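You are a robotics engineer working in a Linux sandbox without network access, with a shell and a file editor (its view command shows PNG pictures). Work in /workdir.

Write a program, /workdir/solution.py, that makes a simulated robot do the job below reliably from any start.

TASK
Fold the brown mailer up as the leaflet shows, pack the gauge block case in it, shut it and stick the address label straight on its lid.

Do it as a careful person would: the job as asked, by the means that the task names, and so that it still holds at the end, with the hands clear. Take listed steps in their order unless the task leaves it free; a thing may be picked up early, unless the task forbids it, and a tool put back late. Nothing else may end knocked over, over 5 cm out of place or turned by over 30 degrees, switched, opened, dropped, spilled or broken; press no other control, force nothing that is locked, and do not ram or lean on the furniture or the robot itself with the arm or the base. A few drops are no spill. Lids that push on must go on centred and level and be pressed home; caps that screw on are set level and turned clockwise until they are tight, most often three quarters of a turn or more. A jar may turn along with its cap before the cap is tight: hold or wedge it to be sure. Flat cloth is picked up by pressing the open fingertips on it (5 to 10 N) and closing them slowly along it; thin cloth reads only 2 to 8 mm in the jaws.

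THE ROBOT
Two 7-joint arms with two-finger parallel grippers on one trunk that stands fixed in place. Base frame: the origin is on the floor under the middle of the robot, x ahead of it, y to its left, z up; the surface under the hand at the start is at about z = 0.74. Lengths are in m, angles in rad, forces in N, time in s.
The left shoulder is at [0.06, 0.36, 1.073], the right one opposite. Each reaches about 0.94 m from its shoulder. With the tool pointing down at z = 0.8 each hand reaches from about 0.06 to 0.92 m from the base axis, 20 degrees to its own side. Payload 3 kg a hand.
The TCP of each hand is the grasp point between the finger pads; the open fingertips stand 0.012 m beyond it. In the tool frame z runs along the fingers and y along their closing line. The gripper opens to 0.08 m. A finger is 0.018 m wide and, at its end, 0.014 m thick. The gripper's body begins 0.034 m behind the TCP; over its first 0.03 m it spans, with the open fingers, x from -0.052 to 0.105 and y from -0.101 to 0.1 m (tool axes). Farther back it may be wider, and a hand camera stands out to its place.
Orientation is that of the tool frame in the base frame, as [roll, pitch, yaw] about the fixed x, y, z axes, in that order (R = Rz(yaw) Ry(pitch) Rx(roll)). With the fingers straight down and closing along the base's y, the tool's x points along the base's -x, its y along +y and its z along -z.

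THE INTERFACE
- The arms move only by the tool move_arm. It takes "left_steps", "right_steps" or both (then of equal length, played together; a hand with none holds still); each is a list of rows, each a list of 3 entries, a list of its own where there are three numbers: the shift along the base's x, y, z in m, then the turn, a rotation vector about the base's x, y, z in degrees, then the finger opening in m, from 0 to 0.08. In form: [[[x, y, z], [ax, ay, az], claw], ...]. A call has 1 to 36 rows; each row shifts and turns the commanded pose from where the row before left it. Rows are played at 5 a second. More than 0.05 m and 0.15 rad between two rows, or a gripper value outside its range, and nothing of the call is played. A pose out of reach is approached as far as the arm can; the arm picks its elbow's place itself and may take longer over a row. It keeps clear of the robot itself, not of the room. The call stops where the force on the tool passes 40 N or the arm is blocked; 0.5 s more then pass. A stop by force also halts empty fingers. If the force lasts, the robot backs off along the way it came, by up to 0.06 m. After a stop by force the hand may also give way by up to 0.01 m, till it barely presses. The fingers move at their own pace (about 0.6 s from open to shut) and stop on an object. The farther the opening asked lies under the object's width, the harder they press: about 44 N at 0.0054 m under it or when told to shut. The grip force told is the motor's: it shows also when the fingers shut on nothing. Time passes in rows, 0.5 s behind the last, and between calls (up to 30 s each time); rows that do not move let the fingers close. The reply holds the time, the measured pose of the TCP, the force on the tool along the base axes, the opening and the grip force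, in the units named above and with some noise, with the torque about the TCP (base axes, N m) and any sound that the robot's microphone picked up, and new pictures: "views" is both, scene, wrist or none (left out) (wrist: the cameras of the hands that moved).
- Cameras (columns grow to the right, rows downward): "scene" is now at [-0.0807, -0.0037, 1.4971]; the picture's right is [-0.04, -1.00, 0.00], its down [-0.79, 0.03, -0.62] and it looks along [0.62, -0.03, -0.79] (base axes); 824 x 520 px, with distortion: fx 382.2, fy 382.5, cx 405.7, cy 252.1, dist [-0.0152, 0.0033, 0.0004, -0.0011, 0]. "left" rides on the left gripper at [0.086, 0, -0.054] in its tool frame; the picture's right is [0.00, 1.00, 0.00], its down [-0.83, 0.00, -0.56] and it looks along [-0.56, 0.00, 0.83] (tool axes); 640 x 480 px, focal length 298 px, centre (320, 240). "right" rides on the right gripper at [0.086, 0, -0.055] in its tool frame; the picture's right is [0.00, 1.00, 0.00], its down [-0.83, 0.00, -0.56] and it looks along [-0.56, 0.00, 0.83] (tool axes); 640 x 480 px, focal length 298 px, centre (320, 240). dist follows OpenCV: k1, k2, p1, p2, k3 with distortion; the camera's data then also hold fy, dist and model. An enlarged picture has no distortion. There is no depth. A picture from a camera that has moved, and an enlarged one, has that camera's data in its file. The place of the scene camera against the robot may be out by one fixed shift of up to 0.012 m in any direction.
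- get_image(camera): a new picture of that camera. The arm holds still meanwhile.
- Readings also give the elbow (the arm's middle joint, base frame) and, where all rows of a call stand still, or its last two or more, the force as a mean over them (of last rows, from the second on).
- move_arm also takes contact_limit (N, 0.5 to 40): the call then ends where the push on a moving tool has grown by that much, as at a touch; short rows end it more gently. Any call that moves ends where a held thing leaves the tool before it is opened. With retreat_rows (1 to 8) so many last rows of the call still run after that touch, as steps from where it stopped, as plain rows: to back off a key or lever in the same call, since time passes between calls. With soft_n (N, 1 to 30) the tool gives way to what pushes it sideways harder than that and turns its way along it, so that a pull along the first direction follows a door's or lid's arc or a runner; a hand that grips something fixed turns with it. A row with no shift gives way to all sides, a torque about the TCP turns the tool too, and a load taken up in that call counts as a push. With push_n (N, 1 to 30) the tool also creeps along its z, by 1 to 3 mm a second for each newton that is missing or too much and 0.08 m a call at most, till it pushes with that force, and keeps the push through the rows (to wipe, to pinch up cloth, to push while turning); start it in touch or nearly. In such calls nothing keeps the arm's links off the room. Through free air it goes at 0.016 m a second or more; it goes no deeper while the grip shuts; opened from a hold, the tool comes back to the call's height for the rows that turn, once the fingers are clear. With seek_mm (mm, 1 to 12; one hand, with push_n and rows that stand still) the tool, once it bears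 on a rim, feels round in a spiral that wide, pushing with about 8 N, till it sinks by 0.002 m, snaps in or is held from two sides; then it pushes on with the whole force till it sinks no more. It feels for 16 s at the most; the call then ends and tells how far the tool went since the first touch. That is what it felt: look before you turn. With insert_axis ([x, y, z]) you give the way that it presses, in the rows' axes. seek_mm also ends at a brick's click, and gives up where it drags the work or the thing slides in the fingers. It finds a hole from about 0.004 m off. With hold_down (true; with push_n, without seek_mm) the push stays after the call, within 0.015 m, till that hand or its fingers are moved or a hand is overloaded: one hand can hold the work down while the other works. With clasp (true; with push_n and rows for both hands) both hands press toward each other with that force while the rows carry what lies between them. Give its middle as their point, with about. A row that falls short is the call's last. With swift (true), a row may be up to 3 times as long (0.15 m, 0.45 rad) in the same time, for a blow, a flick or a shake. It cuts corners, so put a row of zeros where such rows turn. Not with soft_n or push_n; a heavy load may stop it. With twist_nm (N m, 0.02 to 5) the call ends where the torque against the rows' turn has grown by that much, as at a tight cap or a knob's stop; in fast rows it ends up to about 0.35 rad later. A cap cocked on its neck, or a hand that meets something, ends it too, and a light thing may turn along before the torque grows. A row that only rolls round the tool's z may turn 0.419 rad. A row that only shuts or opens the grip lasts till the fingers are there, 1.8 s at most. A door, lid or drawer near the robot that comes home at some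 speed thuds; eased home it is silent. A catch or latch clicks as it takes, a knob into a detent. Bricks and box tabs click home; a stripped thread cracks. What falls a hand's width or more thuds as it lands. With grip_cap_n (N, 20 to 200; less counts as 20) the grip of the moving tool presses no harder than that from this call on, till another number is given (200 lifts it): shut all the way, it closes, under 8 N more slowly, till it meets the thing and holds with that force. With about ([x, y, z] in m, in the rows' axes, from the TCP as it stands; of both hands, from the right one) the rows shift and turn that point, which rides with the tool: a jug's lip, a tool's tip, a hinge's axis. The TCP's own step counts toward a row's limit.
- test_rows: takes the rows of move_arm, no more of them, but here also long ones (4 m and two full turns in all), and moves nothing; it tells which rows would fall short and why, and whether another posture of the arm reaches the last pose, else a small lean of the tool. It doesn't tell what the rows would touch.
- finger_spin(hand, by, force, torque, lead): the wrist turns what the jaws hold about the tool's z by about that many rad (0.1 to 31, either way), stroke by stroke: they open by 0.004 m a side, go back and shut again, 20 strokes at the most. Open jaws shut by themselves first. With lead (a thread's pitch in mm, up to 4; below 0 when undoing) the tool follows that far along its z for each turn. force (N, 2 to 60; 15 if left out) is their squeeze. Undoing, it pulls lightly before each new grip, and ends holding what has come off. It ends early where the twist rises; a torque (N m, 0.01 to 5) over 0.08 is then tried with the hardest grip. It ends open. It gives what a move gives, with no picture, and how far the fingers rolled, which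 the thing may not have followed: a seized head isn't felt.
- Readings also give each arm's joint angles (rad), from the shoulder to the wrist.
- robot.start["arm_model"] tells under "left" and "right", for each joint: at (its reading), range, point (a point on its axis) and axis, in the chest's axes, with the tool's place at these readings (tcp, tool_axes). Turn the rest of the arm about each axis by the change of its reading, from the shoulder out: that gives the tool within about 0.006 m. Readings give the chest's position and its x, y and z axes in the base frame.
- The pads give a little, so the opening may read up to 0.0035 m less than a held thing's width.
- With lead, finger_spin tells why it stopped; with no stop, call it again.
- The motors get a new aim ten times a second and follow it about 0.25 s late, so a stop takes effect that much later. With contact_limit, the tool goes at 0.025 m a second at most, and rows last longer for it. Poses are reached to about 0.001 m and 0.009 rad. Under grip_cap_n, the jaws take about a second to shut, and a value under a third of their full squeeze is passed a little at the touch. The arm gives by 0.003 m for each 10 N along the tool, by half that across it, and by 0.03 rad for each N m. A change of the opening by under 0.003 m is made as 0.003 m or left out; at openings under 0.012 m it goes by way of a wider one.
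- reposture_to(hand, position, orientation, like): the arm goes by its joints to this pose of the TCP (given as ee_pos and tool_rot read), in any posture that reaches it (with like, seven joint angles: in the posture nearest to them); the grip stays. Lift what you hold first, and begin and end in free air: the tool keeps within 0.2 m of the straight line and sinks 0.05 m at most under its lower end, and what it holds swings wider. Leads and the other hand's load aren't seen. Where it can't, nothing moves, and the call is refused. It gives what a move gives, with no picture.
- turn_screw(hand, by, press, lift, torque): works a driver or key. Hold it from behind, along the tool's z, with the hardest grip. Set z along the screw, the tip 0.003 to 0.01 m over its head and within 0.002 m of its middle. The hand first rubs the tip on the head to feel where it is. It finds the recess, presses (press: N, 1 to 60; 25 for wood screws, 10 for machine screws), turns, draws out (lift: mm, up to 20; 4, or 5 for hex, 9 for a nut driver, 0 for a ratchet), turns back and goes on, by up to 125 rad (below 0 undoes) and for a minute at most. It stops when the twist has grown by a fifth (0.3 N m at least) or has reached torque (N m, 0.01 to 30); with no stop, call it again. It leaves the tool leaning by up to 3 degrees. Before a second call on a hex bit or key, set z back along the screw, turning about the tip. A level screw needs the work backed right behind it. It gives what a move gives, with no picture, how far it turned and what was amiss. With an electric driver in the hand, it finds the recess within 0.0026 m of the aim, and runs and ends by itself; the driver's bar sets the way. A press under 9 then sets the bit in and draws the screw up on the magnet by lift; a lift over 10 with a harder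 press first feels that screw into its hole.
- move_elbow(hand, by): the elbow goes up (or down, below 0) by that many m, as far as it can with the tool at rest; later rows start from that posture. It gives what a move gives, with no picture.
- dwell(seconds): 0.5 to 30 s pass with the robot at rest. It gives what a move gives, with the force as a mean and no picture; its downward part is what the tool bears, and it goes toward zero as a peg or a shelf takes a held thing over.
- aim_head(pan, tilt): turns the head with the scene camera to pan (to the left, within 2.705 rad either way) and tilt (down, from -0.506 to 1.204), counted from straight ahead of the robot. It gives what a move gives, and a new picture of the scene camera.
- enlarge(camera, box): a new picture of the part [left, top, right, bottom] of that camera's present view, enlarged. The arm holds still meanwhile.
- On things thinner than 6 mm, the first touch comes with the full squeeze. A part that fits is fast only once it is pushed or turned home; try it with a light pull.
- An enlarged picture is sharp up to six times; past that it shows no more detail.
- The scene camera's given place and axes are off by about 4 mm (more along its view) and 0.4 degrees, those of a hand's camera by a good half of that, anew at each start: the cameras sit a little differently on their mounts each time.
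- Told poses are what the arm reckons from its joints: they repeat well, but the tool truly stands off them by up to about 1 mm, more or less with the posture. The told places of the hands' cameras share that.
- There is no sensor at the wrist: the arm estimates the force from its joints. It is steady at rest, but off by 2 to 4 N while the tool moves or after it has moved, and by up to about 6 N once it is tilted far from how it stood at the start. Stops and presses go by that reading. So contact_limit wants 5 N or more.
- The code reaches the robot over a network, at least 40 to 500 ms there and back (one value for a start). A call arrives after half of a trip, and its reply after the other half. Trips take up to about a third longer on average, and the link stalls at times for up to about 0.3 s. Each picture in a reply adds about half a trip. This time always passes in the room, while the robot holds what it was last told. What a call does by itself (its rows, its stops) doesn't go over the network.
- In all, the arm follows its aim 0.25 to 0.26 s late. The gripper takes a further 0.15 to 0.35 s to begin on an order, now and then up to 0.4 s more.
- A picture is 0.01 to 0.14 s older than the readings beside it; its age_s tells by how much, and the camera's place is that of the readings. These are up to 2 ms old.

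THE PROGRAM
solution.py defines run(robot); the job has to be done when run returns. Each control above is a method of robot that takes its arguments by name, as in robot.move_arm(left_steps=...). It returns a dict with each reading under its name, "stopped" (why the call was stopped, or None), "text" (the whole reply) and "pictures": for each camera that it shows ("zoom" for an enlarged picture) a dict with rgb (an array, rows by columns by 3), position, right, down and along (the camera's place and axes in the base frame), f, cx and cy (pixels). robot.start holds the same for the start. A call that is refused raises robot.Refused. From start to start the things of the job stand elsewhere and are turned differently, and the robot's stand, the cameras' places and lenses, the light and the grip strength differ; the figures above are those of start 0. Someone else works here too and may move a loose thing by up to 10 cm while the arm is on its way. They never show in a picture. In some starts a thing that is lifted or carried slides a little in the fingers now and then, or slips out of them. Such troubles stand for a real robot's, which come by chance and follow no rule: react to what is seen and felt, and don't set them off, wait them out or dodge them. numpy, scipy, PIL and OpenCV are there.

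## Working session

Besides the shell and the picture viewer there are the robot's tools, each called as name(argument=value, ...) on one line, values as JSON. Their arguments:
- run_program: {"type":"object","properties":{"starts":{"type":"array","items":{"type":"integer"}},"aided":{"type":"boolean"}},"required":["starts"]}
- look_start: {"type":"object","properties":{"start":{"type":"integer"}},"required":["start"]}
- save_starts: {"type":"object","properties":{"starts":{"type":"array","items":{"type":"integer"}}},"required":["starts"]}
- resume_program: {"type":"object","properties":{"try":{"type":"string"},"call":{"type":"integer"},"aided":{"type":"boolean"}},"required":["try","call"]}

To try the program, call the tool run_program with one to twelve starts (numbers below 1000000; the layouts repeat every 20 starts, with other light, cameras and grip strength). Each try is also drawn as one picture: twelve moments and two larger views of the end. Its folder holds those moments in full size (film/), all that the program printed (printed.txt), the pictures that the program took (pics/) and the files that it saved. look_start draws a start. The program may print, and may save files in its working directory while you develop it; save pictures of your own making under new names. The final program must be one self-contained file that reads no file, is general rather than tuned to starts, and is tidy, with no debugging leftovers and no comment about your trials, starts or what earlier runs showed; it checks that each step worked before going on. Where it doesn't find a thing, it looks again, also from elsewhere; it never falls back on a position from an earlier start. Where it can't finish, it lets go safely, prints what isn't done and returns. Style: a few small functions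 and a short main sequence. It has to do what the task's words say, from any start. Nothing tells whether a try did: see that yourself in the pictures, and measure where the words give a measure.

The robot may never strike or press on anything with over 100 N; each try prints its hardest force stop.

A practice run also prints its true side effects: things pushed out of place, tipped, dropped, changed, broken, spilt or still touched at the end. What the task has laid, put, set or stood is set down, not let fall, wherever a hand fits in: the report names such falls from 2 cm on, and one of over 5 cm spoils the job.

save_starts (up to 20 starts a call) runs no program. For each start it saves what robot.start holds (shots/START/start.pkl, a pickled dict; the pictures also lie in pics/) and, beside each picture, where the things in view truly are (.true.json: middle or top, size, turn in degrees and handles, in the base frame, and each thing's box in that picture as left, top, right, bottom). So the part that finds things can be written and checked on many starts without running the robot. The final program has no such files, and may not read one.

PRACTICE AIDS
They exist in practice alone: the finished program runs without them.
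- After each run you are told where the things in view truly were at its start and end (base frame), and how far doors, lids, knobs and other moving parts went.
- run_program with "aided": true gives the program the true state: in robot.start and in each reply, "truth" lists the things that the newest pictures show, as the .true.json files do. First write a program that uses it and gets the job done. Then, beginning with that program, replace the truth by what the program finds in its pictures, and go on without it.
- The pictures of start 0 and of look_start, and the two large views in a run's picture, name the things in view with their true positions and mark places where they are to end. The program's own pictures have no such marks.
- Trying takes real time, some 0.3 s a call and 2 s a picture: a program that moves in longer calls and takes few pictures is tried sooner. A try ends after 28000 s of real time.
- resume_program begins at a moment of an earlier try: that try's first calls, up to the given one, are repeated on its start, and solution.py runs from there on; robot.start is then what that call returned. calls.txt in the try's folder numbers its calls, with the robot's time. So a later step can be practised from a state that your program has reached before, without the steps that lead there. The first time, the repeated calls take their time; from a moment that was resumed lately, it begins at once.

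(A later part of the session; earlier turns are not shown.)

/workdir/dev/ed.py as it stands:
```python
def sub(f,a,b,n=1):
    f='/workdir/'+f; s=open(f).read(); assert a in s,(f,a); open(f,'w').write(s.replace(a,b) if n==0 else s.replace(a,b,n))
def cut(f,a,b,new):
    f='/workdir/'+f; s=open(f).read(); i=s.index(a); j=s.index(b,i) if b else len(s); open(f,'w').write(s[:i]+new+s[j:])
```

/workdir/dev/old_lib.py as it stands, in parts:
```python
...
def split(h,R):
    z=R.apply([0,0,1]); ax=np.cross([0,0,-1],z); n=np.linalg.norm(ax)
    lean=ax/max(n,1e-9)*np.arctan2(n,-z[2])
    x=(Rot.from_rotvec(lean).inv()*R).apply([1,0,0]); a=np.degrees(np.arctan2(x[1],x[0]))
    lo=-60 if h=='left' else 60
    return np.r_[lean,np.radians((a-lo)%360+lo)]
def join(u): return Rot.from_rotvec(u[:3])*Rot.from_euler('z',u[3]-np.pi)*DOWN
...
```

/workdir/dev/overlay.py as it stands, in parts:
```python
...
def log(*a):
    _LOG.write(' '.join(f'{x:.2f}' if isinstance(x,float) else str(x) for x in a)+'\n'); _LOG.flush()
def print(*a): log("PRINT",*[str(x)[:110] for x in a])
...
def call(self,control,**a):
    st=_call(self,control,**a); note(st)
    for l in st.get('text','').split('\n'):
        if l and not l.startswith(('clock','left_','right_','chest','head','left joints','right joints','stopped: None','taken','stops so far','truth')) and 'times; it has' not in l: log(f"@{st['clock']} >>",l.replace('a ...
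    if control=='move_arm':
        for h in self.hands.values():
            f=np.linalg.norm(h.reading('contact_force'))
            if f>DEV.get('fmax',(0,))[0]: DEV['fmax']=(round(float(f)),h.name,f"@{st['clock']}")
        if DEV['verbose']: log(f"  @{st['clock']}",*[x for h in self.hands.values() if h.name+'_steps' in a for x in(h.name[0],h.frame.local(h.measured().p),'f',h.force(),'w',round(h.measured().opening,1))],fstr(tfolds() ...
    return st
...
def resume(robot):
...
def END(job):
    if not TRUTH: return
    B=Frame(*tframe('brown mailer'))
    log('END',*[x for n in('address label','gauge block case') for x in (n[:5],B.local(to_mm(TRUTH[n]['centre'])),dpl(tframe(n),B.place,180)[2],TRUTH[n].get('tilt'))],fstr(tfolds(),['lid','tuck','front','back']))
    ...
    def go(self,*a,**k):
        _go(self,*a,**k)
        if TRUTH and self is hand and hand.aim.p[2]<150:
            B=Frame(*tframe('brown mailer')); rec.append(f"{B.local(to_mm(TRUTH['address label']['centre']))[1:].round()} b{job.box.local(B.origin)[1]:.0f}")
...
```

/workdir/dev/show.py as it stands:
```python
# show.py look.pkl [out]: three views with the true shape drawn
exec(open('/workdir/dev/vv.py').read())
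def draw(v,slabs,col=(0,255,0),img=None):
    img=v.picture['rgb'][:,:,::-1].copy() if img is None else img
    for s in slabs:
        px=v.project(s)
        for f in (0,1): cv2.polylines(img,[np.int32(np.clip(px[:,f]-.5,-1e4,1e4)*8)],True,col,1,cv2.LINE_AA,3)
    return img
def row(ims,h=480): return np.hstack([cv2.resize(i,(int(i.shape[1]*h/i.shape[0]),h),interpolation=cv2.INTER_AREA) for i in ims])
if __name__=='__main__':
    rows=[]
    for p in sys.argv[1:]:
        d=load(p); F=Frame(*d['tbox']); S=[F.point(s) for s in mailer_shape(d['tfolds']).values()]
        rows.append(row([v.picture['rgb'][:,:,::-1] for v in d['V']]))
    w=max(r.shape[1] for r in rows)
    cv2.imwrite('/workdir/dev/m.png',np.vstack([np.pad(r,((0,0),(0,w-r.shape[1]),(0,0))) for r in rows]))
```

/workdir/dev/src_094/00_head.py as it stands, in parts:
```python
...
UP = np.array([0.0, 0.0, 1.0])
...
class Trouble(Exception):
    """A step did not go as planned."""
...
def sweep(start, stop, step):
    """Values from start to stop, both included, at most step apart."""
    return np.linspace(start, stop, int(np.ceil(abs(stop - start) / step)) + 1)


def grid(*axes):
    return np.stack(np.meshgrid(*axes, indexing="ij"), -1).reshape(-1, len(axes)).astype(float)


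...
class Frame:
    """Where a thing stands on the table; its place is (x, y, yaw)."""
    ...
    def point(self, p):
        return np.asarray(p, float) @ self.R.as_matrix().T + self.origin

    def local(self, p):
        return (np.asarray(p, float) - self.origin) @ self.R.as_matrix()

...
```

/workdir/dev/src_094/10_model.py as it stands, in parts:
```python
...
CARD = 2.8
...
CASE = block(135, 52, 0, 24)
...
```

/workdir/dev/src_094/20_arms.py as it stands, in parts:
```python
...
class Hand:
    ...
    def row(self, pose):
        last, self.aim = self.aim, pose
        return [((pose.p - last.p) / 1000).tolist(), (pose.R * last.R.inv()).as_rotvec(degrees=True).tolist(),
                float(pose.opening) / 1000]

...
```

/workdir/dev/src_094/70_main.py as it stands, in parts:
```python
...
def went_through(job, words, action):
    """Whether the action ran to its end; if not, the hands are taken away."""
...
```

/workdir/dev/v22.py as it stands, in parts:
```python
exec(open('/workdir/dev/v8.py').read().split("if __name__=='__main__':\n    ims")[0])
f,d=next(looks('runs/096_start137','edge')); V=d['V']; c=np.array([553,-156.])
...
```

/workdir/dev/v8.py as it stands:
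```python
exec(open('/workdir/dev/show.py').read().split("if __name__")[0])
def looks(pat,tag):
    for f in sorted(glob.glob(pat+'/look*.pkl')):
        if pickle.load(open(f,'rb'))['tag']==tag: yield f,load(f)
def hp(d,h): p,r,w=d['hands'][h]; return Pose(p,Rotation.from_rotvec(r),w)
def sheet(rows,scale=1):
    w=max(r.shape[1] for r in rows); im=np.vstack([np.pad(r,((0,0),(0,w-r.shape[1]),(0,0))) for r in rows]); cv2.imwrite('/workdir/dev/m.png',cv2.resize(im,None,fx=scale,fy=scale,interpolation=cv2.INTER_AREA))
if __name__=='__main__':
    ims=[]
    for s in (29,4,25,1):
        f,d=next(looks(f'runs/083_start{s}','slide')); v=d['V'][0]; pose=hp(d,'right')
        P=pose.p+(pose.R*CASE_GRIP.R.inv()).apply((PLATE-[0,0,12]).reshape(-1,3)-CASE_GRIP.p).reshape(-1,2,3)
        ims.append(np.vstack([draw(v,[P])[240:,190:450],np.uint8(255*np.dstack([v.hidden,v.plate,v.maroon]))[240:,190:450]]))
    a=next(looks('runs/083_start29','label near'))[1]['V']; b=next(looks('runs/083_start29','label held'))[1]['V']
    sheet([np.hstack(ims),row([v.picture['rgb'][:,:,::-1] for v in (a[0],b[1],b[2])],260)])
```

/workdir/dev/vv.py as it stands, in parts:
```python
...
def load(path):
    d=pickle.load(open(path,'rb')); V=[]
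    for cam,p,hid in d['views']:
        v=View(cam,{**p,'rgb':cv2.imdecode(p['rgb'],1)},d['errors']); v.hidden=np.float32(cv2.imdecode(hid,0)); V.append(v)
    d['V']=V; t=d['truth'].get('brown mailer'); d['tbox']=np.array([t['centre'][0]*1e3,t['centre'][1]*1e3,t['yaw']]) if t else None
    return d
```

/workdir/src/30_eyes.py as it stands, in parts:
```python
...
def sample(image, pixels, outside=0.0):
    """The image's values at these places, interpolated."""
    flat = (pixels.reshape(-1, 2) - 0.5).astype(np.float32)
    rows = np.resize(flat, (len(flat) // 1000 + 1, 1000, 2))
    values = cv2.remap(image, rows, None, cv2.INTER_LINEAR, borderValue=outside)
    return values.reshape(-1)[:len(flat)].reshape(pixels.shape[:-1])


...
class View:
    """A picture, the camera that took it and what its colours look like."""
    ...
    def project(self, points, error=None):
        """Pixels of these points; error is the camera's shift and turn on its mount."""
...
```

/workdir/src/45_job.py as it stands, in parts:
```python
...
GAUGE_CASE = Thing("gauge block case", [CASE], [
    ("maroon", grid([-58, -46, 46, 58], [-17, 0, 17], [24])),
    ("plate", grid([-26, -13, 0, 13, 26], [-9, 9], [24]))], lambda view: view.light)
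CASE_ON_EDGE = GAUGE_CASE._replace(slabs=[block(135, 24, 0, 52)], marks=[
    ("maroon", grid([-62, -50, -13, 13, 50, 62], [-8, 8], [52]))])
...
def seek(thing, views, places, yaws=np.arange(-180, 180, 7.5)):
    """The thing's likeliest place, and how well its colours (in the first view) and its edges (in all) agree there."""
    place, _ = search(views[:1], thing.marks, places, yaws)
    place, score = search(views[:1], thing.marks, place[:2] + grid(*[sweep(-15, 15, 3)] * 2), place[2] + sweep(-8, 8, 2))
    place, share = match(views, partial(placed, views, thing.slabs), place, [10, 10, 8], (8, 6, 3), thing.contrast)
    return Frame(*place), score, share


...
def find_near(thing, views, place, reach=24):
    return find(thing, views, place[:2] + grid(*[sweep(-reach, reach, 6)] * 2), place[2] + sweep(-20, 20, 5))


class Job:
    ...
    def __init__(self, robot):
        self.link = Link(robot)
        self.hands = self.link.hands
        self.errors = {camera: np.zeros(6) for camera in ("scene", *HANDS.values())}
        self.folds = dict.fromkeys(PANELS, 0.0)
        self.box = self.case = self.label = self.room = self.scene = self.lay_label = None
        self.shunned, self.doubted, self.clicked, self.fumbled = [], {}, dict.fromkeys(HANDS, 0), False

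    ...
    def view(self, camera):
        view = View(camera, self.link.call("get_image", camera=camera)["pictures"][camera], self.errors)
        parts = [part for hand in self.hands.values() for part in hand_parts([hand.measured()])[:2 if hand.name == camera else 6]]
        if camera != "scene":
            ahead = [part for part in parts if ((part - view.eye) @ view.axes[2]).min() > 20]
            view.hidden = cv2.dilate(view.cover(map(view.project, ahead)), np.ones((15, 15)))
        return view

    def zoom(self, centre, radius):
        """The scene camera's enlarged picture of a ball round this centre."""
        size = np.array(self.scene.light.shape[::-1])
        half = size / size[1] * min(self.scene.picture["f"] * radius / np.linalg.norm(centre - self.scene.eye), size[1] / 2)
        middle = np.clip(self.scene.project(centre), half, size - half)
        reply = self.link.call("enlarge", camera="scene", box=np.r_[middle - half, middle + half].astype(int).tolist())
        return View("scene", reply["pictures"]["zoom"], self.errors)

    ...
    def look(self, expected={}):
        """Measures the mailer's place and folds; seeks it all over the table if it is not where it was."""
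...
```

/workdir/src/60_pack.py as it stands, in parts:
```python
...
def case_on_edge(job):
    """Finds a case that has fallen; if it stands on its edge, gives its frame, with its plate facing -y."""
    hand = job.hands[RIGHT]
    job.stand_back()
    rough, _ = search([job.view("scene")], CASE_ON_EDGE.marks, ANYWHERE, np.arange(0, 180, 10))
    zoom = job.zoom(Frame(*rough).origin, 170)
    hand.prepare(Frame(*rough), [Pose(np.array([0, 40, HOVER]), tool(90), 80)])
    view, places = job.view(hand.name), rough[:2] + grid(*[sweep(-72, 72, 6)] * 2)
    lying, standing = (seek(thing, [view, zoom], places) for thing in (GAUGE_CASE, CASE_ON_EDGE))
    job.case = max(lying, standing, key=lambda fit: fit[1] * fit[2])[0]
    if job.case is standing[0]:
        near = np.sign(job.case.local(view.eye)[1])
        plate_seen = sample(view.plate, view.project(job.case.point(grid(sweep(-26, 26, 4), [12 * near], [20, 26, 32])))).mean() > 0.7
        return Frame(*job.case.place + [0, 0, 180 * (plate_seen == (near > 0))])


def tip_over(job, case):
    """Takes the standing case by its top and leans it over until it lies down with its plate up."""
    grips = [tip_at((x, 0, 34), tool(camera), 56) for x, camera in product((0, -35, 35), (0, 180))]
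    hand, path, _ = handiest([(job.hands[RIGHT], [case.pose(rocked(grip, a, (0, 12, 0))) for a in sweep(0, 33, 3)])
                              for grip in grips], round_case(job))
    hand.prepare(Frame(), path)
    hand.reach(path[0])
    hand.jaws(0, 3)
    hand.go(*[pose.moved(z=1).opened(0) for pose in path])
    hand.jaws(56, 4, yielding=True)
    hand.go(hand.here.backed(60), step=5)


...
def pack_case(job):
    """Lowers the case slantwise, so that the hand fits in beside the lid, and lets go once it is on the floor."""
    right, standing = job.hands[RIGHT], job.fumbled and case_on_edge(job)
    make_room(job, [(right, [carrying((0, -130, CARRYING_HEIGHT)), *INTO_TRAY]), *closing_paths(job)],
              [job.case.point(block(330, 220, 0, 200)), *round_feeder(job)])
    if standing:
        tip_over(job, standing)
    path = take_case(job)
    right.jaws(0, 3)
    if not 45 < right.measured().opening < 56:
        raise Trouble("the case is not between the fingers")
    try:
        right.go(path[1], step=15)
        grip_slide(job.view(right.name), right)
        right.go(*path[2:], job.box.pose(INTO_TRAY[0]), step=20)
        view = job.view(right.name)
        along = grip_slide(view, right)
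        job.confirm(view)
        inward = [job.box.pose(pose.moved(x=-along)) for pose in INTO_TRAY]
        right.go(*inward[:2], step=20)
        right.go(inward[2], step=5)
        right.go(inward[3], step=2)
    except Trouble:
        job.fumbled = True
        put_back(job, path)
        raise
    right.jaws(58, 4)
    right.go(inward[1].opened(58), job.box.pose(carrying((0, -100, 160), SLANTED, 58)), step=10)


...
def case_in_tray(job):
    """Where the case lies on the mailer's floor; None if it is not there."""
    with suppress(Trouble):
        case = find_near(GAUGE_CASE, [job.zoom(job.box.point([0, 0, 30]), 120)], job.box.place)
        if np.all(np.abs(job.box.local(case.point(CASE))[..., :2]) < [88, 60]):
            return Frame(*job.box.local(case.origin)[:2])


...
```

```bash
cd /workdir; cut -c1-220 runs/097_start137/log.txt
```

```text
   on edge [ 553.3 -155.3   95.5] [ 553.3 -155.3  -84.5] {'name': 'gauge block case', 'centre': [0.553, -0.156, 0.766], 'size': [0.135, 0.052, 0.024], 'yaw': 95.0, 'tilt': 90, 'foot_top_z': [0.74, 0.792]}
   followed [ 553.3 -155.3  -84.5] -> [ 569.8 -158.6  -84.5] err [16.8 -2.6  0.5]
@1435.3 pack case: moved err [0.3 1.3 0.5] F 4
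  @1443.0 r [ 399.6 -168.   300.4] f [ 1.5 -0.6  0.6] w 56.00 L=-0 [360.  25. -80.]
  @1446.8 r [ 553.2 -155.6  106. ] f [ 0.7 -0.3 -0.8] w 56.00 L=-0 [360.  25. -80.]
  @1448.7 r [ 553.1 -155.7   45.9] f [ 1.1 -0.9  0. ] w 56.00 L=-0 [360.  25. -80.]
  @1450.6 r [ 553.2 -155.6   46.3] f [ 0.7 -1.2  0.4] w 23.90 L=-0 [360.  25. -80.]
  @1454.6 r [ 526.8 -158.1   46.6] f [ 1.8  0.2 -2. ] w 23.90 L=-0 [360.  25. -80.]
  @1457.5 r [ 526.1 -157.9   46.5] f [ 1.3 -0.1 -1. ] w 56.10 L=-0 [360.  25. -80.]
  @1460.8 r [ 494.4 -161.2   96.6] f [ 0.1 -1.   0.5] w 55.90 L=-0 [360.  25. -80.]
   tipped {'name': 'gauge block case', 'centre': [0.536, -0.157, 0.752], 'size': [0.135, 0.052, 0.024], 'yaw': 95.0, 'tilt': 180, 'foot_top_z': [0.74, 0.764]}
located gauge block case [ 536.8 -160.8  -85.6] err [ 0.8 -3.8 -0.6]
   drag 0.51 False
   slide -1.35 true [-4.2  0.8 -3.9] 175
   slide 0.00 true [-3.7 -0.2 -5.6] 138
@1551.9 pack case: moved err [ 0.2  1.5 -0.1] F 6
   on edge None [372.4  31.2 -83.8] {'name': 'gauge block case', 'centre': [0.37, 0.033, 0.755], 'size': [0.135, 0.052, 0.024], 'yaw': 96.0, 'tilt': 180, 'foot_top_z': [0.743, 0.767]}
@1619.8 pack case: moved err [-0.2  0.9  0.2] F 3
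located gauge block case [576.2  64.8 -75.9] err [ 3.2  0.8 -0.9]
@1673.3 >> stopped in row 6 (right hand): force at 43 N 
PRINT Trying to pack the case: stopped in row 6 (right hand): the force on the tool passed its limit at 43 N (the re
   at pack_case:1568 take_case:1550 free_case:1968 free_case:1492 descend:393 FW=90 BW=90 L=-3 LBE=89 LFE=89 LOW=89 LWT=86 LIW=93 LLW=90 RBE=89 RFE=89 ROW=90 RWT=81 RIW=98 RLW=93 [561.  60. -70.] [-448.9   -5.9  300.2] [
@1702.0 pack case: moved err [-0.1  0.8  0.3] F 4
   on edge None [579.5  52.6 -74.5] {'name': 'gauge block case', 'centre': [0.573, 0.064, 0.755], 'size': [0.135, 0.052, 0.024], 'yaw': 105.0, 'tilt': 180, 'foot_top_z': [0.743, 0.767]}
@1771.2 pack case: moved err [-0.6  0.8 -0. ] F 5
located gauge block case [398.2  56.6 100.2] err [-5.8 27.6  1.2]
   drag 0.25 False
PRINT Trying to pack the case: there is no room to grip the case
   at FW=90 BW=89 LBE=89 LFE=89 LOW=89 LWT=86 LIW=93 LLW=90 RBE=89 RFE=89 ROW=90 RWT=81 RIW=98 RLW=93 [392.  26. -76.] [-438.2  118.2  300.4] [ 2.3 -0.9 -2.7] [360.  -29.4 299.8] [ 0.8 -0.8  0.2]
@1852.2 pack case: moved err [-0.6  0.7 -0. ] F 3
   on edge [392.9  27.1  98.9] [392.9  27.1 -81.1] {'name': 'gauge block case', 'centre': [0.404, 0.029, 0.755], 'size': [0.135, 0.052, 0.024], 'yaw': 99.0, 'tilt': 180, 'foot_top_z': [0.743, 0.767]}
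@1922.8 pack case: moved err [-0.1  1.6 -0.5] F 14
@1970.4 pack case: moved err [ 0.9  1.6 -0.3] F 14
@2018.2 pack case: moved err [0.  1.5 0.1] F 15
@2066.5 pack case: moved err [ 0.4  1.3 -0.5] F 14
@2114.8 pack case: moved err [ 1.   1.1 -0.1] F 15
@2163.8 pack case: moved err [0.8 1.8 0. ] F 13
@2213.6 pack case: moved err [ 0.9  1.5 -0.2] F 22
@2263.2 pack case: moved err [ 0.1  1.3 -0.2] F 15
@2311.6 pack case: moved err [-0.   1.6  0. ] F 12
@2359.3 pack case: moved err [0.4 1.7 0.1] F 14
@2408.7 pack case: moved err [0.7 1.8 0.2] F 13
@2456.9 pack case: moved err [ 0.9  1.7 -0.3] F 21
PRINT Trying to pack the case: there is no room for the mailer
   at FW=90 BW=89 LBE=90 LFE=90 LOW=90 LWT=83 LIW=96 LLW=90 RBE=89 RFE=90 ROW=90 RWT=80 RIW=99 RLW=93 [556.  66. -79.] [-208.4   72.5  300.3] [ 1.3 -0.3 -0.2] [185.2  -1.2 299.7] [-0.3 -0.1  1.8]
@2480.9 pack case: moved err [ 0.8  1.8 -0.3] F 2
   on edge [546.8  78.2  97.6] [546.8  78.2 -82.4] {'name': 'gauge block case', 'centre': [0.557, 0.076, 0.755], 'size': [0.135, 0.052, 0.024], 'yaw': 97.0, 'tilt': 180, 'foot_top_z': [0.743, 0.767]}
@2551.9 pack case: moved err [-0.8  1.   0.2] F 7
  @2560.1 r [ 399.8 -146.5  299.4] f [-0.6  1.6  0.3] w 55.50 L=-1 [360.  42. -70.]
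  @2567.4 r [546.1  78.6 105.9] f [-0.3 -0.5  1. ] w 55.50 L=-1 [360.  42. -70.]
  @2569.2 r [546.6  78.7  46.2] f [ 0.  -0.1  1.5] w 55.50 L=-1 [360.  42. -70.]
  @2571.3 r [546.9  78.3  46. ] f [0.4 0.3 1.5] w 0.00 L=-1 [360.  42. -70.]
@2574.4 >> the right forearm leant on something, up to 44 N
@2574.4 >> hardest press of base, trunk or arm so far: 44 N
@2574.4 >> stopped in row 12 (right hand): the arm was blocked (forearm on something outside)
  @2574.4 r [527.6  78.5  57.7] f [0.  0.4 1.2] w 0.00 L=-0 [343.  12. -32.]
@2575.9 >> hardest press of base, trunk or arm so far: 44 N
   tipped {'name': 'gauge block case', 'centre': [0.337, 0.022, 0.755], 'size': [0.135, 0.052, 0.024], 'yaw': 143.0, 'tilt': 180, 'foot_top_z': [0.743, 0.767]}
PRINT Trying to pack the case: stopped in row 12 (right hand): the arm was blocked (forearm on something outside); t
   at pack_case:1567 tip_over:2013 tip_over:1539 FW=90 BW=90 TF=32 LBE=90 LFE=89 LOW=89 LWT=83 LIW=96 LLW=90 RBE=89 RFE=89 ROW=90 RWT=80 RIW=99 RLW=93 [343.  12. -32.] [-184.3  111.2  300.1] [-0.4 -2.4 -0.9] [ 25.1 171.2
@2577.2 >> hardest press of base, trunk or arm so far: 44 N
@2579.3 >> hardest press of base, trunk or arm so far: 44 N
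@2581.2 >> hardest press of base, trunk or arm so far: 44 N
@2583.3 >> hardest press of base, trunk or arm so far: 44 N
@2585.0 >> hardest press of base, trunk or arm so far: 44 N
@2589.1 >> hardest press of base, trunk or arm so far: 44 N
@2590.3 >> hardest press of base, trunk or arm so far: 44 N
@2592.2 >> hardest press of base, trunk or arm so far: 44 N
@2593.4 >> hardest press of base, trunk or arm so far: 44 N
@2594.5 >> hardest press of base, trunk or arm so far: 44 N
@2595.6 >> hardest press of base, trunk or arm so far: 44 N
@2596.7 >> hardest press of base, trunk or arm so far: 44 N
@2597.9 >> hardest press of base, trunk or arm so far: 44 N
@2599.8 >> hardest press of base, trunk or arm so far: 44 N
@2600.9 >> hardest press of base, trunk or arm so far: 44 N
@2603.4 >> hardest press of base, trunk or arm so far: 44 N
@2607.8 >> hardest press of base, trunk or arm so far: 44 N
@2609.0 >> hardest press of base, trunk or arm so far: 44 N
@2610.1 >> hardest press of base, trunk or arm so far: 44 N
@2611.3 >> hardest press of base, trunk or arm so far: 44 N
@2611.3 pack case: moved err [-0.3  1.1 -0. ] TF32-32 F 3
@2618.8 >> hardest press of base, trunk or arm so far: 44 N
@2621.2 >> hardest press of base, trunk or arm so far: 44 N
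@2623.0 >> hardest press of base, trunk or arm so far: 44 N
@2626.4 >> hardest press of base, trunk or arm so far: 44 N
@2628.2 >> hardest press of base, trunk or arm so far: 44 N
@2630.2 >> hardest press of base, trunk or arm so far: 44 N
@2631.9 MOVED gauge block case [0.337, 0.022, 0.755] 143.00 -> [0.34, 0.035, 0.755] 142.00 180 [0.2846, -0.0132, 0.7796] [0.3997, -0.4802, 1.0403]
@2631.9 >> hardest press of base, trunk or arm so far: 44 N
@2633.6 MOVED gauge block case [0.34, 0.035, 0.755] 142.00 -> [0.331, 0.023, 0.755] 143.00 180 [0.2845, -0.0137, 0.7794] [0.3997, -0.4801, 1.0403]
@2633.6 >> hardest press of base, trunk or arm so far: 44 N
@2634.7 >> hardest press of base, trunk or arm so far: 44 N
@2642.6 MOVED gauge block case [0.331, 0.023, 0.755] 143.00 -> [0.555, -0.114, 0.755] 82.00 180 [0.4977, -0.089, 0.7866] [0.3996, -0.4801, 1.0403]
@2642.6 >> hardest press of base, trunk or arm so far: 44 N
@2644.1 >> hardest press of base, trunk or arm so far: 44 N
@2645.2 >> hardest press of base, trunk or arm so far: 44 N
@2647.8 >> hardest press of base, trunk or arm so far: 44 N
@2649.5 >> hardest press of base, trunk or arm so far: 44 N
@2651.6 >> hardest press of base, trunk or arm so far: 44 N
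@2653.3 >> hardest press of base, trunk or arm so far: 44 N
@2656.6 >> hardest press of base, trunk or arm so far: 44 N
@2657.7 >> hardest press of base, trunk or arm so far: 44 N
@2660.1 >> hardest press of base, trunk or arm so far: 44 N
@2660.1 centre case: moved err [0.7 0.9 0.2] TF60-60 F 15
@2664.7 >> hardest press of base, trunk or arm so far: 44 N
@2668.0 >> hardest press of base, trunk or arm so far: 44 N
@2669.1 >> hardest press of base, trunk or arm so far: 44 N
@2673.4 >> hardest press of base, trunk or arm so far: 44 N
@2675.2 >> hardest press of base, trunk or arm so far: 44 N
@2677.3 >> hardest press of base, trunk or arm so far: 44 N
@2679.0 >> hardest press of base, trunk or arm so far: 44 N
@2681.3 >> hardest press of base, trunk or arm so far: 44 N
@2682.7 >> hardest press of base, trunk or arm so far: 44 N
@2683.9 >> hardest press of base, trunk or arm so far: 44 N
@2685.8 >> hardest press of base, trunk or arm so far: 44 N
@2687.3 >> hardest press of base, trunk or arm so far: 44 N
@2688.4 >> hardest press of base, trunk or arm so far: 44 N
@2689.5 >> hardest press of base, trunk or arm so far: 44 N
@2690.6 >> hardest press of base, trunk or arm so far: 44 N
@2692.1 >> hardest press of base, trunk or arm so far: 44 N
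@2693.7 >> hardest press of base, trunk or arm so far: 44 N
@2695.3 >> hardest press of base, trunk or arm so far: 44 N
@2697.0 >> hardest press of base, trunk or arm so far: 44 N
@2699.1 >> hardest press of base, trunk or arm so far: 44 N
@2701.1 >> hardest press of base, trunk or arm so far: 44 N
@2702.2 >> hardest press of base, trunk or arm so far: 44 N
@2706.2 >> hardest press of base, trunk or arm so far: 44 N
@2707.5 >> hardest press of base, trunk or arm so far: 44 N
@2711.8 >> hardest press of base, trunk or arm so far: 44 N
@2711.8 centre case: moved err [1.2 0.8 0.2] TF60-60 F 18
@2718.6 >> hardest press of base, trunk or arm so far: 44 N
@2721.8 >> hardest press of base, trunk or arm so far: 44 N
@2723.0 >> hardest press of base, trunk or arm so far: 44 N
@2727.6 >> hardest press of base, trunk or arm so far: 44 N
@2729.4 >> hardest press of base, trunk or arm so far: 44 N
@2731.6 >> hardest press of base, trunk or arm so far: 44 N
@2733.3 >> hardest press of base, trunk or arm so far: 44 N
@2735.6 >> hardest press of base, trunk or arm so far: 44 N
@2736.9 >> hardest press of base, trunk or arm so far: 44 N
@2738.2 >> hardest press of base, trunk or arm so far: 44 N
@2740.3 >> hardest press of base, trunk or arm so far: 44 N
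@2741.8 >> hardest press of base, trunk or arm so far: 44 N
@2743.1 >> hardest press of base, trunk or arm so far: 44 N
@2744.6 >> hardest press of base, trunk or arm so far: 44 N
@2746.1 MOVED gauge block case [0.556, -0.119, 0.755] 81.00 -> [0.557, -0.113, 0.755] 81.00 180 [0.3996, 0.4805, 1.0399] [0.5561, -0.0573, 0.7809]
@2746.1 >> hardest press of base, trunk or arm so far: 44 N
@2747.8 >> hardest press of base, trunk or arm so far: 44 N
@2749.5 >> hardest press of base, trunk or arm so far: 44 N
@2751.2 >> hardest press of base, trunk or arm so far: 44 N
@2753.3 >> hardest press of base, trunk or arm so far: 44 N
@2755.3 >> hardest press of base, trunk or arm so far: 44 N
@2756.4 >> hardest press of base, trunk or arm so far: 44 N
@2759.7 >> hardest press of base, trunk or arm so far: 44 N
@2760.8 >> hardest press of base, trunk or arm so far: 44 N
@2765.4 >> hardest press of base, trunk or arm so far: 44 N
@2765.4 centre case: moved err [ 0.9 -0.4  0.1] TF60-60 F 17
@2770.6 >> hardest press of base, trunk or arm so far: 44 N
@2773.1 >> hardest press of base, trunk or arm so far: 44 N
@2774.2 >> hardest press of base, trunk or arm so far: 44 N
@2778.3 >> hardest press of base, trunk or arm so far: 44 N
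@2779.4 >> hardest press of base, trunk or arm so far: 44 N
@2780.6 >> hardest press of base, trunk or arm so far: 44 N
@2782.6 >> hardest press of base, trunk or arm so far: 44 N
@2783.7 >> hardest press of base, trunk or arm so far: 44 N
END addre [-371.  -60.   75.] -27.00 0 gauge [-3.  5. 15.] -8.00 180 L=-0 TF=60 FW=90 BW=90
```

```bash
cd /workdir; sed -i "s/'taken','stops so far','truth'))/'taken','stops so far','truth','hardest press'))/" dev/overlay.py; grep -n "enlarge\|get_image" runs/097_start137/calls.txt | awk '$2>1377 && $2<1575' | cut -d: -f2 | tr '\n' ';'; ls runs/097_start137/pics | grep png | head -40 | tr '\n' ' '
```

```text
686 1377.7 s get_image;691 1385.7 s get_image;692 1386.4 s enlarge;695 1392.4 s get_image;696 1393.2 s enlarge;702 1409.2 s get_image;717 1435.7 s enlarge;718 1436.3 s get_image;719 1436.9 s get_image;733 1471.7 s get_image;734 1472.8 s enlarge;738 1509.2 s get_image;743 1519.3 s get_image;745 1527.9 s get_image;756 1552.3 s enlarge;757 1552.9 s get_image;758 1553.5 s get_image;759 1555.6 s enlarge;764 1563.1 s get_image;765 1563.8 s enlarge;768 1570.7 s get_image;769 1571.6 s enlarge;1015_zoom.png 1016_left.png 1017_right.png 1023_left.png 1038_zoom.png 1039_left.png 1040_right.png 1046_left.png 1061_zoom.png 1062_left.png 1064_right.png 1070_left.png 1085_zoom.png 1086_left.png 1087_right.png 1093_left.png 1108_zoom.png 1109_left.png 1110_right.png 1117_left.png 1132_zoom.png 1133_left.png 1134_right.png 1140_left.png 1155_zoom.png 1156_left.png 1157_right.png 1163_left.png 1179_zoom.png 1180_left.png 1181_right.png 1187_left.png 1202_zoom.png 1203_left.png 1204_right.png 1210_left.png 1225_zoom.png 1226_left.png 1227_right.png 1234_left.png 
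```

```bash
cd /workdir; cat > dev/v23.py <<'E'
exec(open('/workdir/dev/v8.py').read().split("if __name__=='__main__':\n    ims")[0])
err=load(sorted(glob.glob('runs/097_start137/look*.pkl'))[0])['errors']
ims=[]
for n in ('695_right','734_zoom','759_zoom','768_right'):
    v=View('scene' if 'zoom' in n else 'right',pic(f'runs/097_start137/pics/{n}.png'),err)
    ims.append(np.vstack([v.picture['rgb'][:,:,::-1],np.uint8(255*np.dstack([v.plate,v.card,v.maroon]))]))
    col=np.log(cv2.GaussianBlur(v.picture['rgb'].astype(np.float32),(0,0),.8)+8)
    def rep(P):
        px=v.project(P); return np.round([sample(v.light,px).mean(),sample(v.warm,px).mean(),sample(v.maroon,px).mean(),(sample(col[...,0].copy(),px)-sample(col[...,1].copy(),px)).mean(),(sample(col[...,1].copy(),px)-sample(col[...,2].copy(),px)).mean()],2).tolist()
    if n[:3]=='695': F=Frame(553.3,-155.3,-84.5); print('plate',rep(F.point(grid(sweep(-26,26,4),[-12],[20,26,32]))),'ends',rep(F.point(grid([-54,54],[-12],[20,26,32]))))
    if n[:3] in('759','768'): F=Frame(370,33,96); print(n,'top',rep(F.point(grid([-58,-46,0,46,58],[-17,0,17],[27]))),'floor',rep(F.point(grid([-58,0,58],[42],[3]))),'lid',rep(F.point(grid([-58,0,58],[-42],[100]))))
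    if n[:3]=='759':
        print(seek(GAUGE_CASE,[v],np.array([360,25])+grid(*[sweep(-24,24,6)]*2),-80+sweep(-20,20,5))[1:])
sheet([row(ims,620)],.85)
E
python3 dev/v23.py
```

```text
Traceback (most recent call last):
  File "/workdir/dev/v23.py", line 5, in <module>
    v=View('scene' if 'zoom' in n else 'right',pic(f'runs/097_start137/pics/{n}.png'),err)
                                               ~~~^^^^^^^^^^^^^^^^^^^^^^^^^^^^^^^^^^^
  File "<string>", line 5, in pic
FileNotFoundError: [Errno 2] No such file or directory: 'runs/097_start137/pics/695_right.json'
```

View /workdir/dev/m.png

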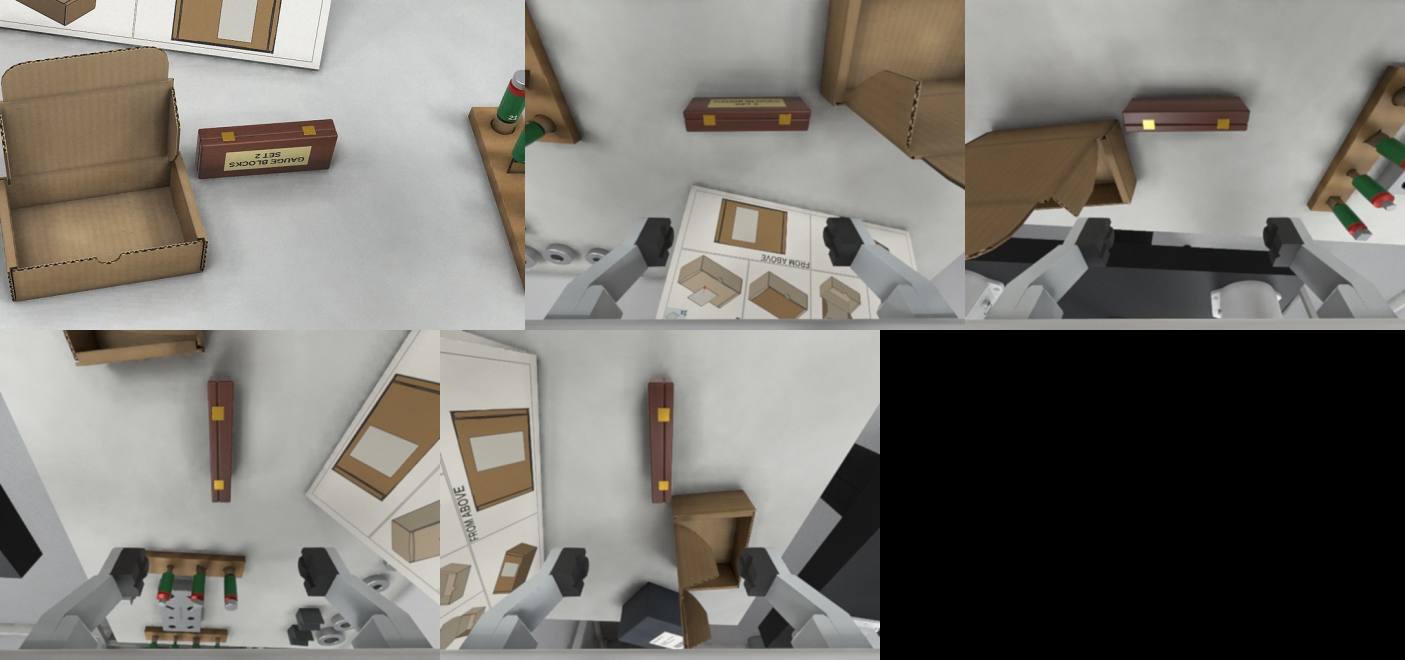

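```bash
cd /workdir; ls runs/097_start137/pics | grep png | grep "^[67][0-9][0-9]_" | head -24 | tr '\n' ' '
```

```text
751_scene.png 756_scene.png 757_zoom.png 760_right.png 761_zoom.png 767_left.png 782_zoom.png 783_left.png 784_right.png 799_scene.png 
```

```bash
cd /workdir; sed -i "s/('695_right','734_zoom','759_zoom','768_right')/('760_right','800_zoom','825_zoom','834_right')/; s/'695'/'760'/; s/'759'/'825'/g; s/'768'/'834'/g" dev/v23.py; ls runs/097_start137/pics | grep png | grep "^8[0-4][0-9]_" | tr '\n' ' '; python3 dev/v23.py
```

```text
800_zoom.png 804_right.png 809_right.png 811_right.png 823_zoom.png 824_left.png 825_right.png 826_zoom.png 831_scene.png 832_zoom.png 835_right.png 836_zoom.png 842_left.png plate [-0.4399999976158142, 0.3700000047683716, 0.0, 0.07000000029802322, 0.3199999928474426] ends [-1.0399999618530273, 0.3700000047683716, 0.5899999737739563, 0.2800000011920929, 0.10999999940395355]Traceback (most recent call last):
  File "/workdir/dev/v23.py", line 5, in <module>
    v=View('scene' if 'zoom' in n else 'right',pic(f'runs/097_start137/pics/{n}.png'),err)
                                               ~~~^^^^^^^^^^^^^^^^^^^^^^^^^^^^^^^^^^^
  File "<string>", line 5, in pic
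FileNotFoundError: [Errno 2] No such file or directory: 'runs/097_start137/pics/825_zoom.json'
```

```bash
cd /workdir; sed -i "s/825/826/g; s/834/835/g; s/,2).tolist()/,2).astype(float).round(2).tolist()/" dev/v23.py; python3 dev/v23.py
```

```text
plate [-0.44, 0.37, 0.0, 0.07, 0.32] ends [-1.04, 0.37, 0.59, 0.28, 0.11]
826_zoom top [-1.22, 0.78, 1.0, 0.51, 0.26] floor [-0.66, 0.4, 0.0, 0.15, 0.24] lid [-0.69, 0.4, 0.0, 0.15, 0.23]
(np.float32(0.8), np.float64(0.1953125))
835_right top [-1.28, 0.71, 1.0, 0.47, 0.24] floor [-0.83, 0.4, 0.0, 0.15, 0.24] lid [-0.82, 0.42, 0.0, 0.16, 0.25]
```

View /workdir/dev/m.png

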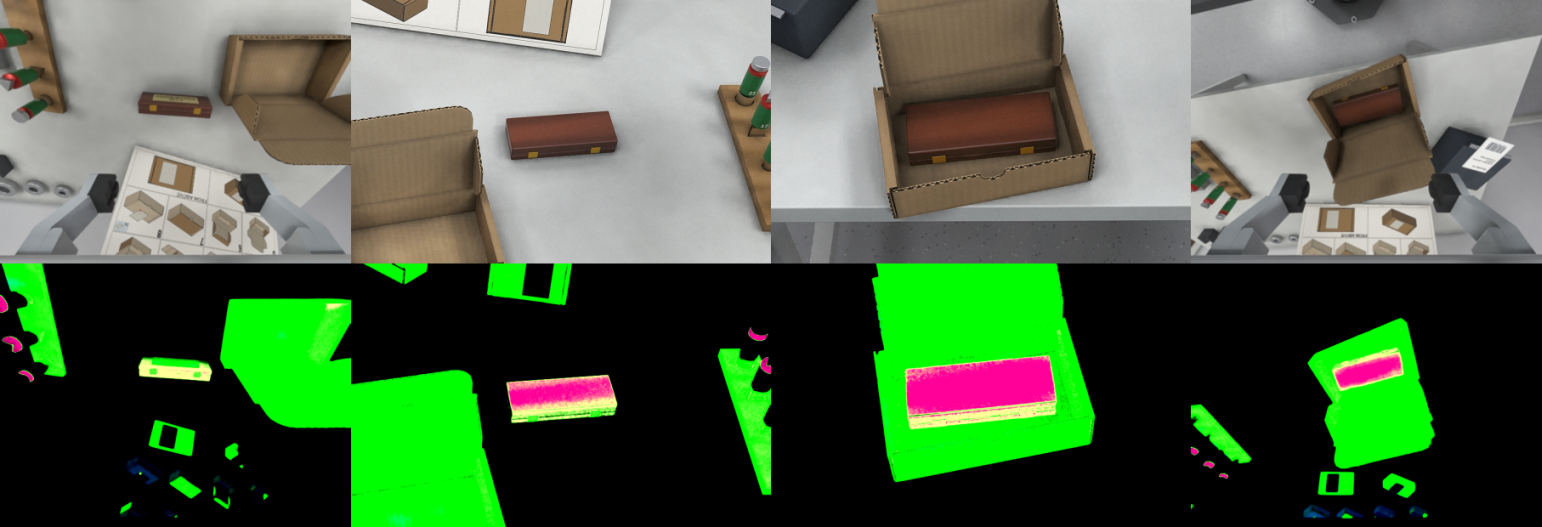

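```bash
cd /workdir; cat > dev/v24.py <<'E'
exec(open('/workdir/dev/v8.py').read().split("if __name__=='__main__':\n    ims")[0])
C={'light':lambda v:v.light,'lw':lambda v:v.light-1.5*v.warm,'w':lambda v:-v.warm,'l.5':lambda v:v.light-.75*v.warm}
def test(tag,v,box,t):
    B=Frame(*box); c=np.array([t['centre'][0]*1e3,t['centre'][1]*1e3,t['yaw']]); out=[]
    for k,f in C.items():
        F,s,sh=seek(GAUGE_CASE._replace(contrast=f),[v],box[:2]+grid(*[sweep(-24,24,6)]*2),box[2]+sweep(-20,20,5))
        e=B.local(F.origin)-B.local(np.r_[c[:2],0]); out.append(f'{e[0]:4.1f} {e[1]:4.1f} {(F.yaw-c[2]+90)%180-90:4.1f} {sh:.2f}')
    print(tag,f'{s:.2f}',' | '.join(out))
for r in sorted(glob.glob('runs/09[15]_*')):
    L=[d for d in (pickle.load(open(f,'rb')) for f in sorted(glob.glob(r+'/look*.pkl'))) if d['tag']=='pack case']
    if not L: continue
    d=L[-1]; calls=[l.split() for l in open(r+'/calls.txt')]
    n=[c[0] for c in calls if len(c)>3 and c[3]=='enlarge' and float(c[1])>d['clock']+.01]
    if not n or not os.path.exists(f'{r}/pics/{n[0]}_zoom.png'): continue
    test(r[5:],View('scene',pic(f'{r}/pics/{n[0]}_zoom.png'),d['errors']),d['box'],d['truth']['gauge block case'])
err=load(sorted(glob.glob('runs/097_start137/look*.pkl'))[0])['errors']
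test('upside down ',View('scene',pic('runs/097_start137/pics/826_zoom.png'),err),np.array([360,25,-80.]),dict(centre=[.370,.033],yaw=96))
E
python3 dev/v24.py
```

```text
091_start114 0.03 42.8  2.3  3.0 0.34 | 42.6  4.2  5.3 0.48 | 42.4 -0.3  5.6 0.20 | 42.7  4.3  5.3 0.45
095_start124 0.01 13.2 -6.3 20.8 0.15 | 13.5 -5.6 20.4 0.16 |  9.4 -5.4 16.8 0.07 | 13.4 -5.6 20.6 0.15
upside down  0.80 -2.8 -4.1 -8.0 0.20 | -3.4 -4.7 -9.6 0.26 | -1.3  0.5 -0.8 0.52 | -2.5 -3.8 -8.3 0.27
```

```bash
cd /workdir; r=runs/095_start131; grep "pack case" $r/log.txt | tail -1; t=$(grep "pack case" $r/log.txt | tail -1 | cut -c2-7); awk -v t=$t '$2>t-3 && $2<t+8' $r/calls.txt; ls $r/pics | grep png | tail -32 | tr '\n' ' '
```

```text
@1367.8 pack case: moved err [-0.1  0.2 -0.3] F 5
713 1366.0 s move_arm
714 1367.8 s reposture_to
715 1368.0 s enlarge
716 1368.4 s get_image
717 1368.8 s get_image
718 1370.4 s enlarge
719 1370.8 s enlarge
720 1371.9 s move_arm
721 1372.8 s reposture_to
722 1373.8 s move_arm
723 1374.7 s reposture_to
724 1374.9 s enlarge
725 1375.2 s get_image
726 1375.6 s get_image
775_right.png 776_zoom.png 777_zoom.png 782_zoom.png 783_left.png 784_right.png 785_zoom.png 786_zoom.png 792_right.png 805_zoom.png 806_left.png 807_right.png 808_zoom.png 814_left.png 833_zoom.png 834_left.png 835_right.png 840_scene.png 841_zoom.png 845_left.png 859_right.png 870_zoom.png 871_left.png 872_right.png 873_zoom.png 874_zoom.png 875_zoom.png 881_right.png 892_zoom.png 893_left.png 894_right.png 895_zoom.png 
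```

```bash
cd /workdir; python3 - <<'E'
s=open('dev/v24.py').read()
a=s.index("    n=[c[0]"); b=s.index("err=load")
s=s[:a]+'''    later=[c for c in calls if len(c)>3 and c[3]=='enlarge' and float(c[1])>d['clock']]
    Z=sorted(glob.glob(r+'/pics/*_zoom.png'),key=lambda f:int(os.path.basename(f).split('_')[0]))
    if len(later)>1: test(r[5:],View('scene',pic(Z[1-len(later)]),d['errors']),d['box'],d['truth']['gauge block case'])
'''+s[b:]
open('dev/v24.py','w').write(s)
E
python3 dev/v24.py
```

```text
091_start100 0.97  1.3  2.3 -0.3 0.64 |  1.3  2.3 -0.2 0.72 |  1.2  2.3 -0.1 0.72 |  1.3  2.3 -0.2 0.72
091_start101 1.00  2.7  1.4 -0.3 0.56 |  1.7  1.3 -0.4 0.59 |  1.0  1.4 -0.2 0.64 |  2.6  1.2 -0.5 0.62
091_start102 1.00  0.9  5.9  2.9 0.46 |  0.6  3.4  0.1 0.61 |  0.6  2.7 -0.5 0.74 |  0.6  3.4  0.1 0.59
091_start103 0.99  0.1  2.6 -1.0 0.47 |  0.3  3.0 -0.3 0.63 |  0.1  2.8 -0.2 0.68 |  0.3  3.0 -0.4 0.56
091_start106 0.97  2.7  2.6  0.0 0.58 |  2.5  2.5  0.1 0.71 |  1.2  2.6  0.2 0.59 |  2.6  2.6  0.0 0.71
091_start109 1.00  0.9  3.6  1.6 0.43 |  0.4  2.4  0.1 0.82 |  0.5  2.2 -0.1 0.80 |  0.4  2.5  0.1 0.82
091_start110 0.97  2.2  4.0  4.2 0.45 |  0.9  4.0  4.2 0.57 |  0.4  2.1 -0.7 0.60 |  1.1  4.0  4.2 0.56
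091_start111 1.00  1.8  1.9 -0.4 0.52 |  1.5  1.9 -0.3 0.70 |  1.6  1.8 -0.3 0.74 |  1.6  1.9 -0.4 0.65
091_start112 0.99 -1.1  3.8  0.6 0.43 | -1.2  1.1 -1.4 0.67 | -1.1  0.8 -1.3 0.69 | -1.2  1.4 -1.3 0.57
091_start113 1.00  0.1  2.6 -0.1 0.42 |  0.2  2.5  0.0 0.62 | -0.1  2.5  0.1 0.73 |  0.2  2.6 -0.0 0.56
091_start114 0.98  2.8  5.8 -0.0 0.56 |  2.7  5.7 -0.0 0.72 |  2.7  5.8  0.1 0.52 |  2.8  5.8 -0.0 0.73
091_start118 0.96 -0.5  1.9  0.4 0.60 | -0.5  1.5  0.1 0.73 | -0.6  0.6  0.2 0.60 | -0.5  1.8  0.4 0.73
095_start120 1.00  3.2  0.9 -0.5 0.55 |  3.0  0.9 -0.5 0.71 |  2.4  0.9 -0.4 0.63 |  3.0  0.9 -0.6 0.70
095_start124 1.00 -0.4  3.3 -0.0 0.52 | -0.4  3.2 -0.0 0.72 | -0.5  3.1  0.1 0.71 | -0.4  3.2 -0.1 0.71
095_start125 1.00  0.0  2.5  0.1 0.56 | -0.1  2.2 -0.2 0.73 | -0.2  1.6 -0.5 0.65 | -0.0  2.4  0.0 0.65
095_start127 1.00  0.6  3.8 -0.8 0.53 |  0.6  3.6 -0.8 0.70 |  0.5  2.9 -1.1 0.70 |  0.6  3.7 -0.8 0.65
095_start128 1.00  2.1  2.3 -1.0 0.60 |  2.2  2.6 -0.2 0.66 |  1.7  2.0 -0.9 0.68 |  2.2  2.6 -0.3 0.61
095_start131 0.95 -0.1  2.5 -0.5 0.56 |  0.1  2.4 -0.5 0.71 |  0.1  2.4 -0.4 0.70 | -0.0  2.4 -0.5 0.68
095_start134 1.00  0.9  2.9 -0.5 0.58 |  0.8  2.4 -0.7 0.75 |  0.7  2.0 -0.6 0.68 |  0.9  2.8 -0.5 0.76
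095_start135 1.00  0.7  4.4 -0.5 0.52 |  0.8  4.2 -0.6 0.62 |  0.8  3.5 -1.0 0.67 |  0.7  4.3 -0.5 0.59
095_start136 1.00  2.3  0.4  5.1 0.43 |  0.1  2.8 -0.4 0.66 |  0.1  2.1 -0.7 0.70 |  0.1  2.9 -0.3 0.65
095_start137 0.05 -238.8 -86.6 37.6 0.08 | -239.0 -86.7 37.6 0.10 | -237.3 -85.9 38.0 0.06 | -239.2 -86.7 37.6 0.08
095_start138 1.00  0.3  3.8  0.7 0.65 |  0.3  3.0 -0.1 0.72 |  0.2  2.2 -0.6 0.60 |  0.3  3.2  0.1 0.71
095_start139 1.00  1.2  6.1  2.4 0.46 |  0.4  1.9 -0.2 0.71 |  0.3  1.1 -0.7 0.73 |  1.1  6.1  2.3 0.56
upside down  0.80 -2.8 -4.1 -8.0 0.20 | -3.4 -4.7 -9.6 0.26 | -1.3  0.5 -0.8 0.52 | -2.5 -3.8 -8.3 0.27
```

```bash
cd /workdir; cat > /tmp/e.py <<'E'
import sys; sys.path.insert(0,'/workdir/dev')
from ed import *
sub('src/45_job.py','''CASE_ON_EDGE =''','''PACKED_CASE = GAUGE_CASE._replace(slabs=[CASE + CARD * UP], contrast=lambda view: -view.warm)
CASE_ON_EDGE =''')
sub('src/60_pack.py','find_near(GAUGE_CASE, [job.zoom(job.box.point([0, 0, 30])','find_near(PACKED_CASE, [job.zoom(job.box.point([0, 0, 30])')
cut('src/60_pack.py','    if job.case is standing[0]:','def tip_over','''    if np.linalg.norm(job.case.origin - job.box.origin) < 75:
        raise Trouble("the case lies askew in the mailer")
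    if job.case is standing[0]:
        near = np.sign(job.case.local(view.eye)[1])
        middle, ends = (sample(view.light, view.project(job.case.point(grid(xs, [12 * near], [20, 26, 32])))).mean()
                        for xs in (sweep(-26, 26, 4), (-54, 54)))
        plate_side = near if middle > ends + 0.3 else -near
        return Frame(*job.case.place + [0, 0, 180 * (plate_side > 0)])


''')
sub('src/60_pack.py','"""Finds a case that has fallen; if','"""Finds a case that may have fallen; if')
sub('src/60_pack.py','''        job.fumbled = True
''','')
sub('src/60_pack.py','''    try:
        right.go(path[1], step=15)''','''    job.lifted = True
    try:
        right.go(path[1], step=15)''')
sub('src/60_pack.py','job.fumbled','job.lifted')
sub('src/45_job.py','self.fumbled','self.lifted')
E
python3 /tmp/e.py; cat > dev/v25.py <<'E'
exec(open('/workdir/dev/v8.py').read().split("if __name__=='__main__':\n    ims")[0])
f,d=next(looks('runs/096_start137','edge')); F=Frame(553.3,-155.3,-84.5)
for v in d['V'][:3]:
    near=np.sign(F.local(v.eye)[1]); print(near,[float(sample(v.light, v.project(F.point(grid(xs, [12 * near], [20, 26, 32])))).mean()) for xs in (sweep(-26, 26, 4), (-54, 54))])
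E
python3 dev/v25.py; sed -i "s/^C={.*/C={'w':lambda v:-v.warm}/; s/GAUGE_CASE._replace/PACKED_CASE._replace/" dev/v24.py; python3 dev/v24.py | awk '{printf "%s %s %s %s;", $3,$4,$5,$6}'
dev/mk.sh 95:137 685 <<'E'
def run(robot):
    job=resume(robot); job.lifted=True; DEV['held']=['gauge block case']; DEV['step']='pack case'
    went_through(job,'pack',pack_case); job.look(); c=case_in_tray(job); log(c and c.place); END(job)
E
```

```text
-1.0 [-0.3750412166118622, -1.1689084768295288]
-1.0 [-0.390288770198822, -0.8743154406547546]
1.0 [-0.9842270612716675, -0.9644613265991211]
2.3 -0.3 -0.9 0.54;-0.1 -0.2 0.7 0.60;0.3 0.5 -0.6 0.70;-0.1 1.1 0.1 0.70;-0.0 1.0 0.2 0.65;0.3 -0.2 0.0 0.76;0.3 -0.3 -0.4 0.57;1.3 0.2 -0.2 0.69;-1.2 -1.5 -1.4 0.63;-0.5 0.8 0.2 0.71;1.6 3.9 0.1 0.48;-0.7 -1.6 0.2 0.60;1.0 -0.6 -0.4 0.63;-1.7 1.3 0.1 0.63;-0.6 -0.9 -0.1 0.60;-0.1 0.8 -1.3 0.61;0.4 0.0 -1.0 0.53;-0.1 0.6 -0.3 0.65;0.1 -0.2 -0.8 0.58;0.7 1.2 -1.1 0.64;-0.0 1.1 -0.1 0.55;-236.5 -86.7 39.0 0.05;0.1 -0.5 -0.2 0.58;-0.2 -1.2 -0.6 0.64;0.80 -1.4 -5.3 -9.5;
```

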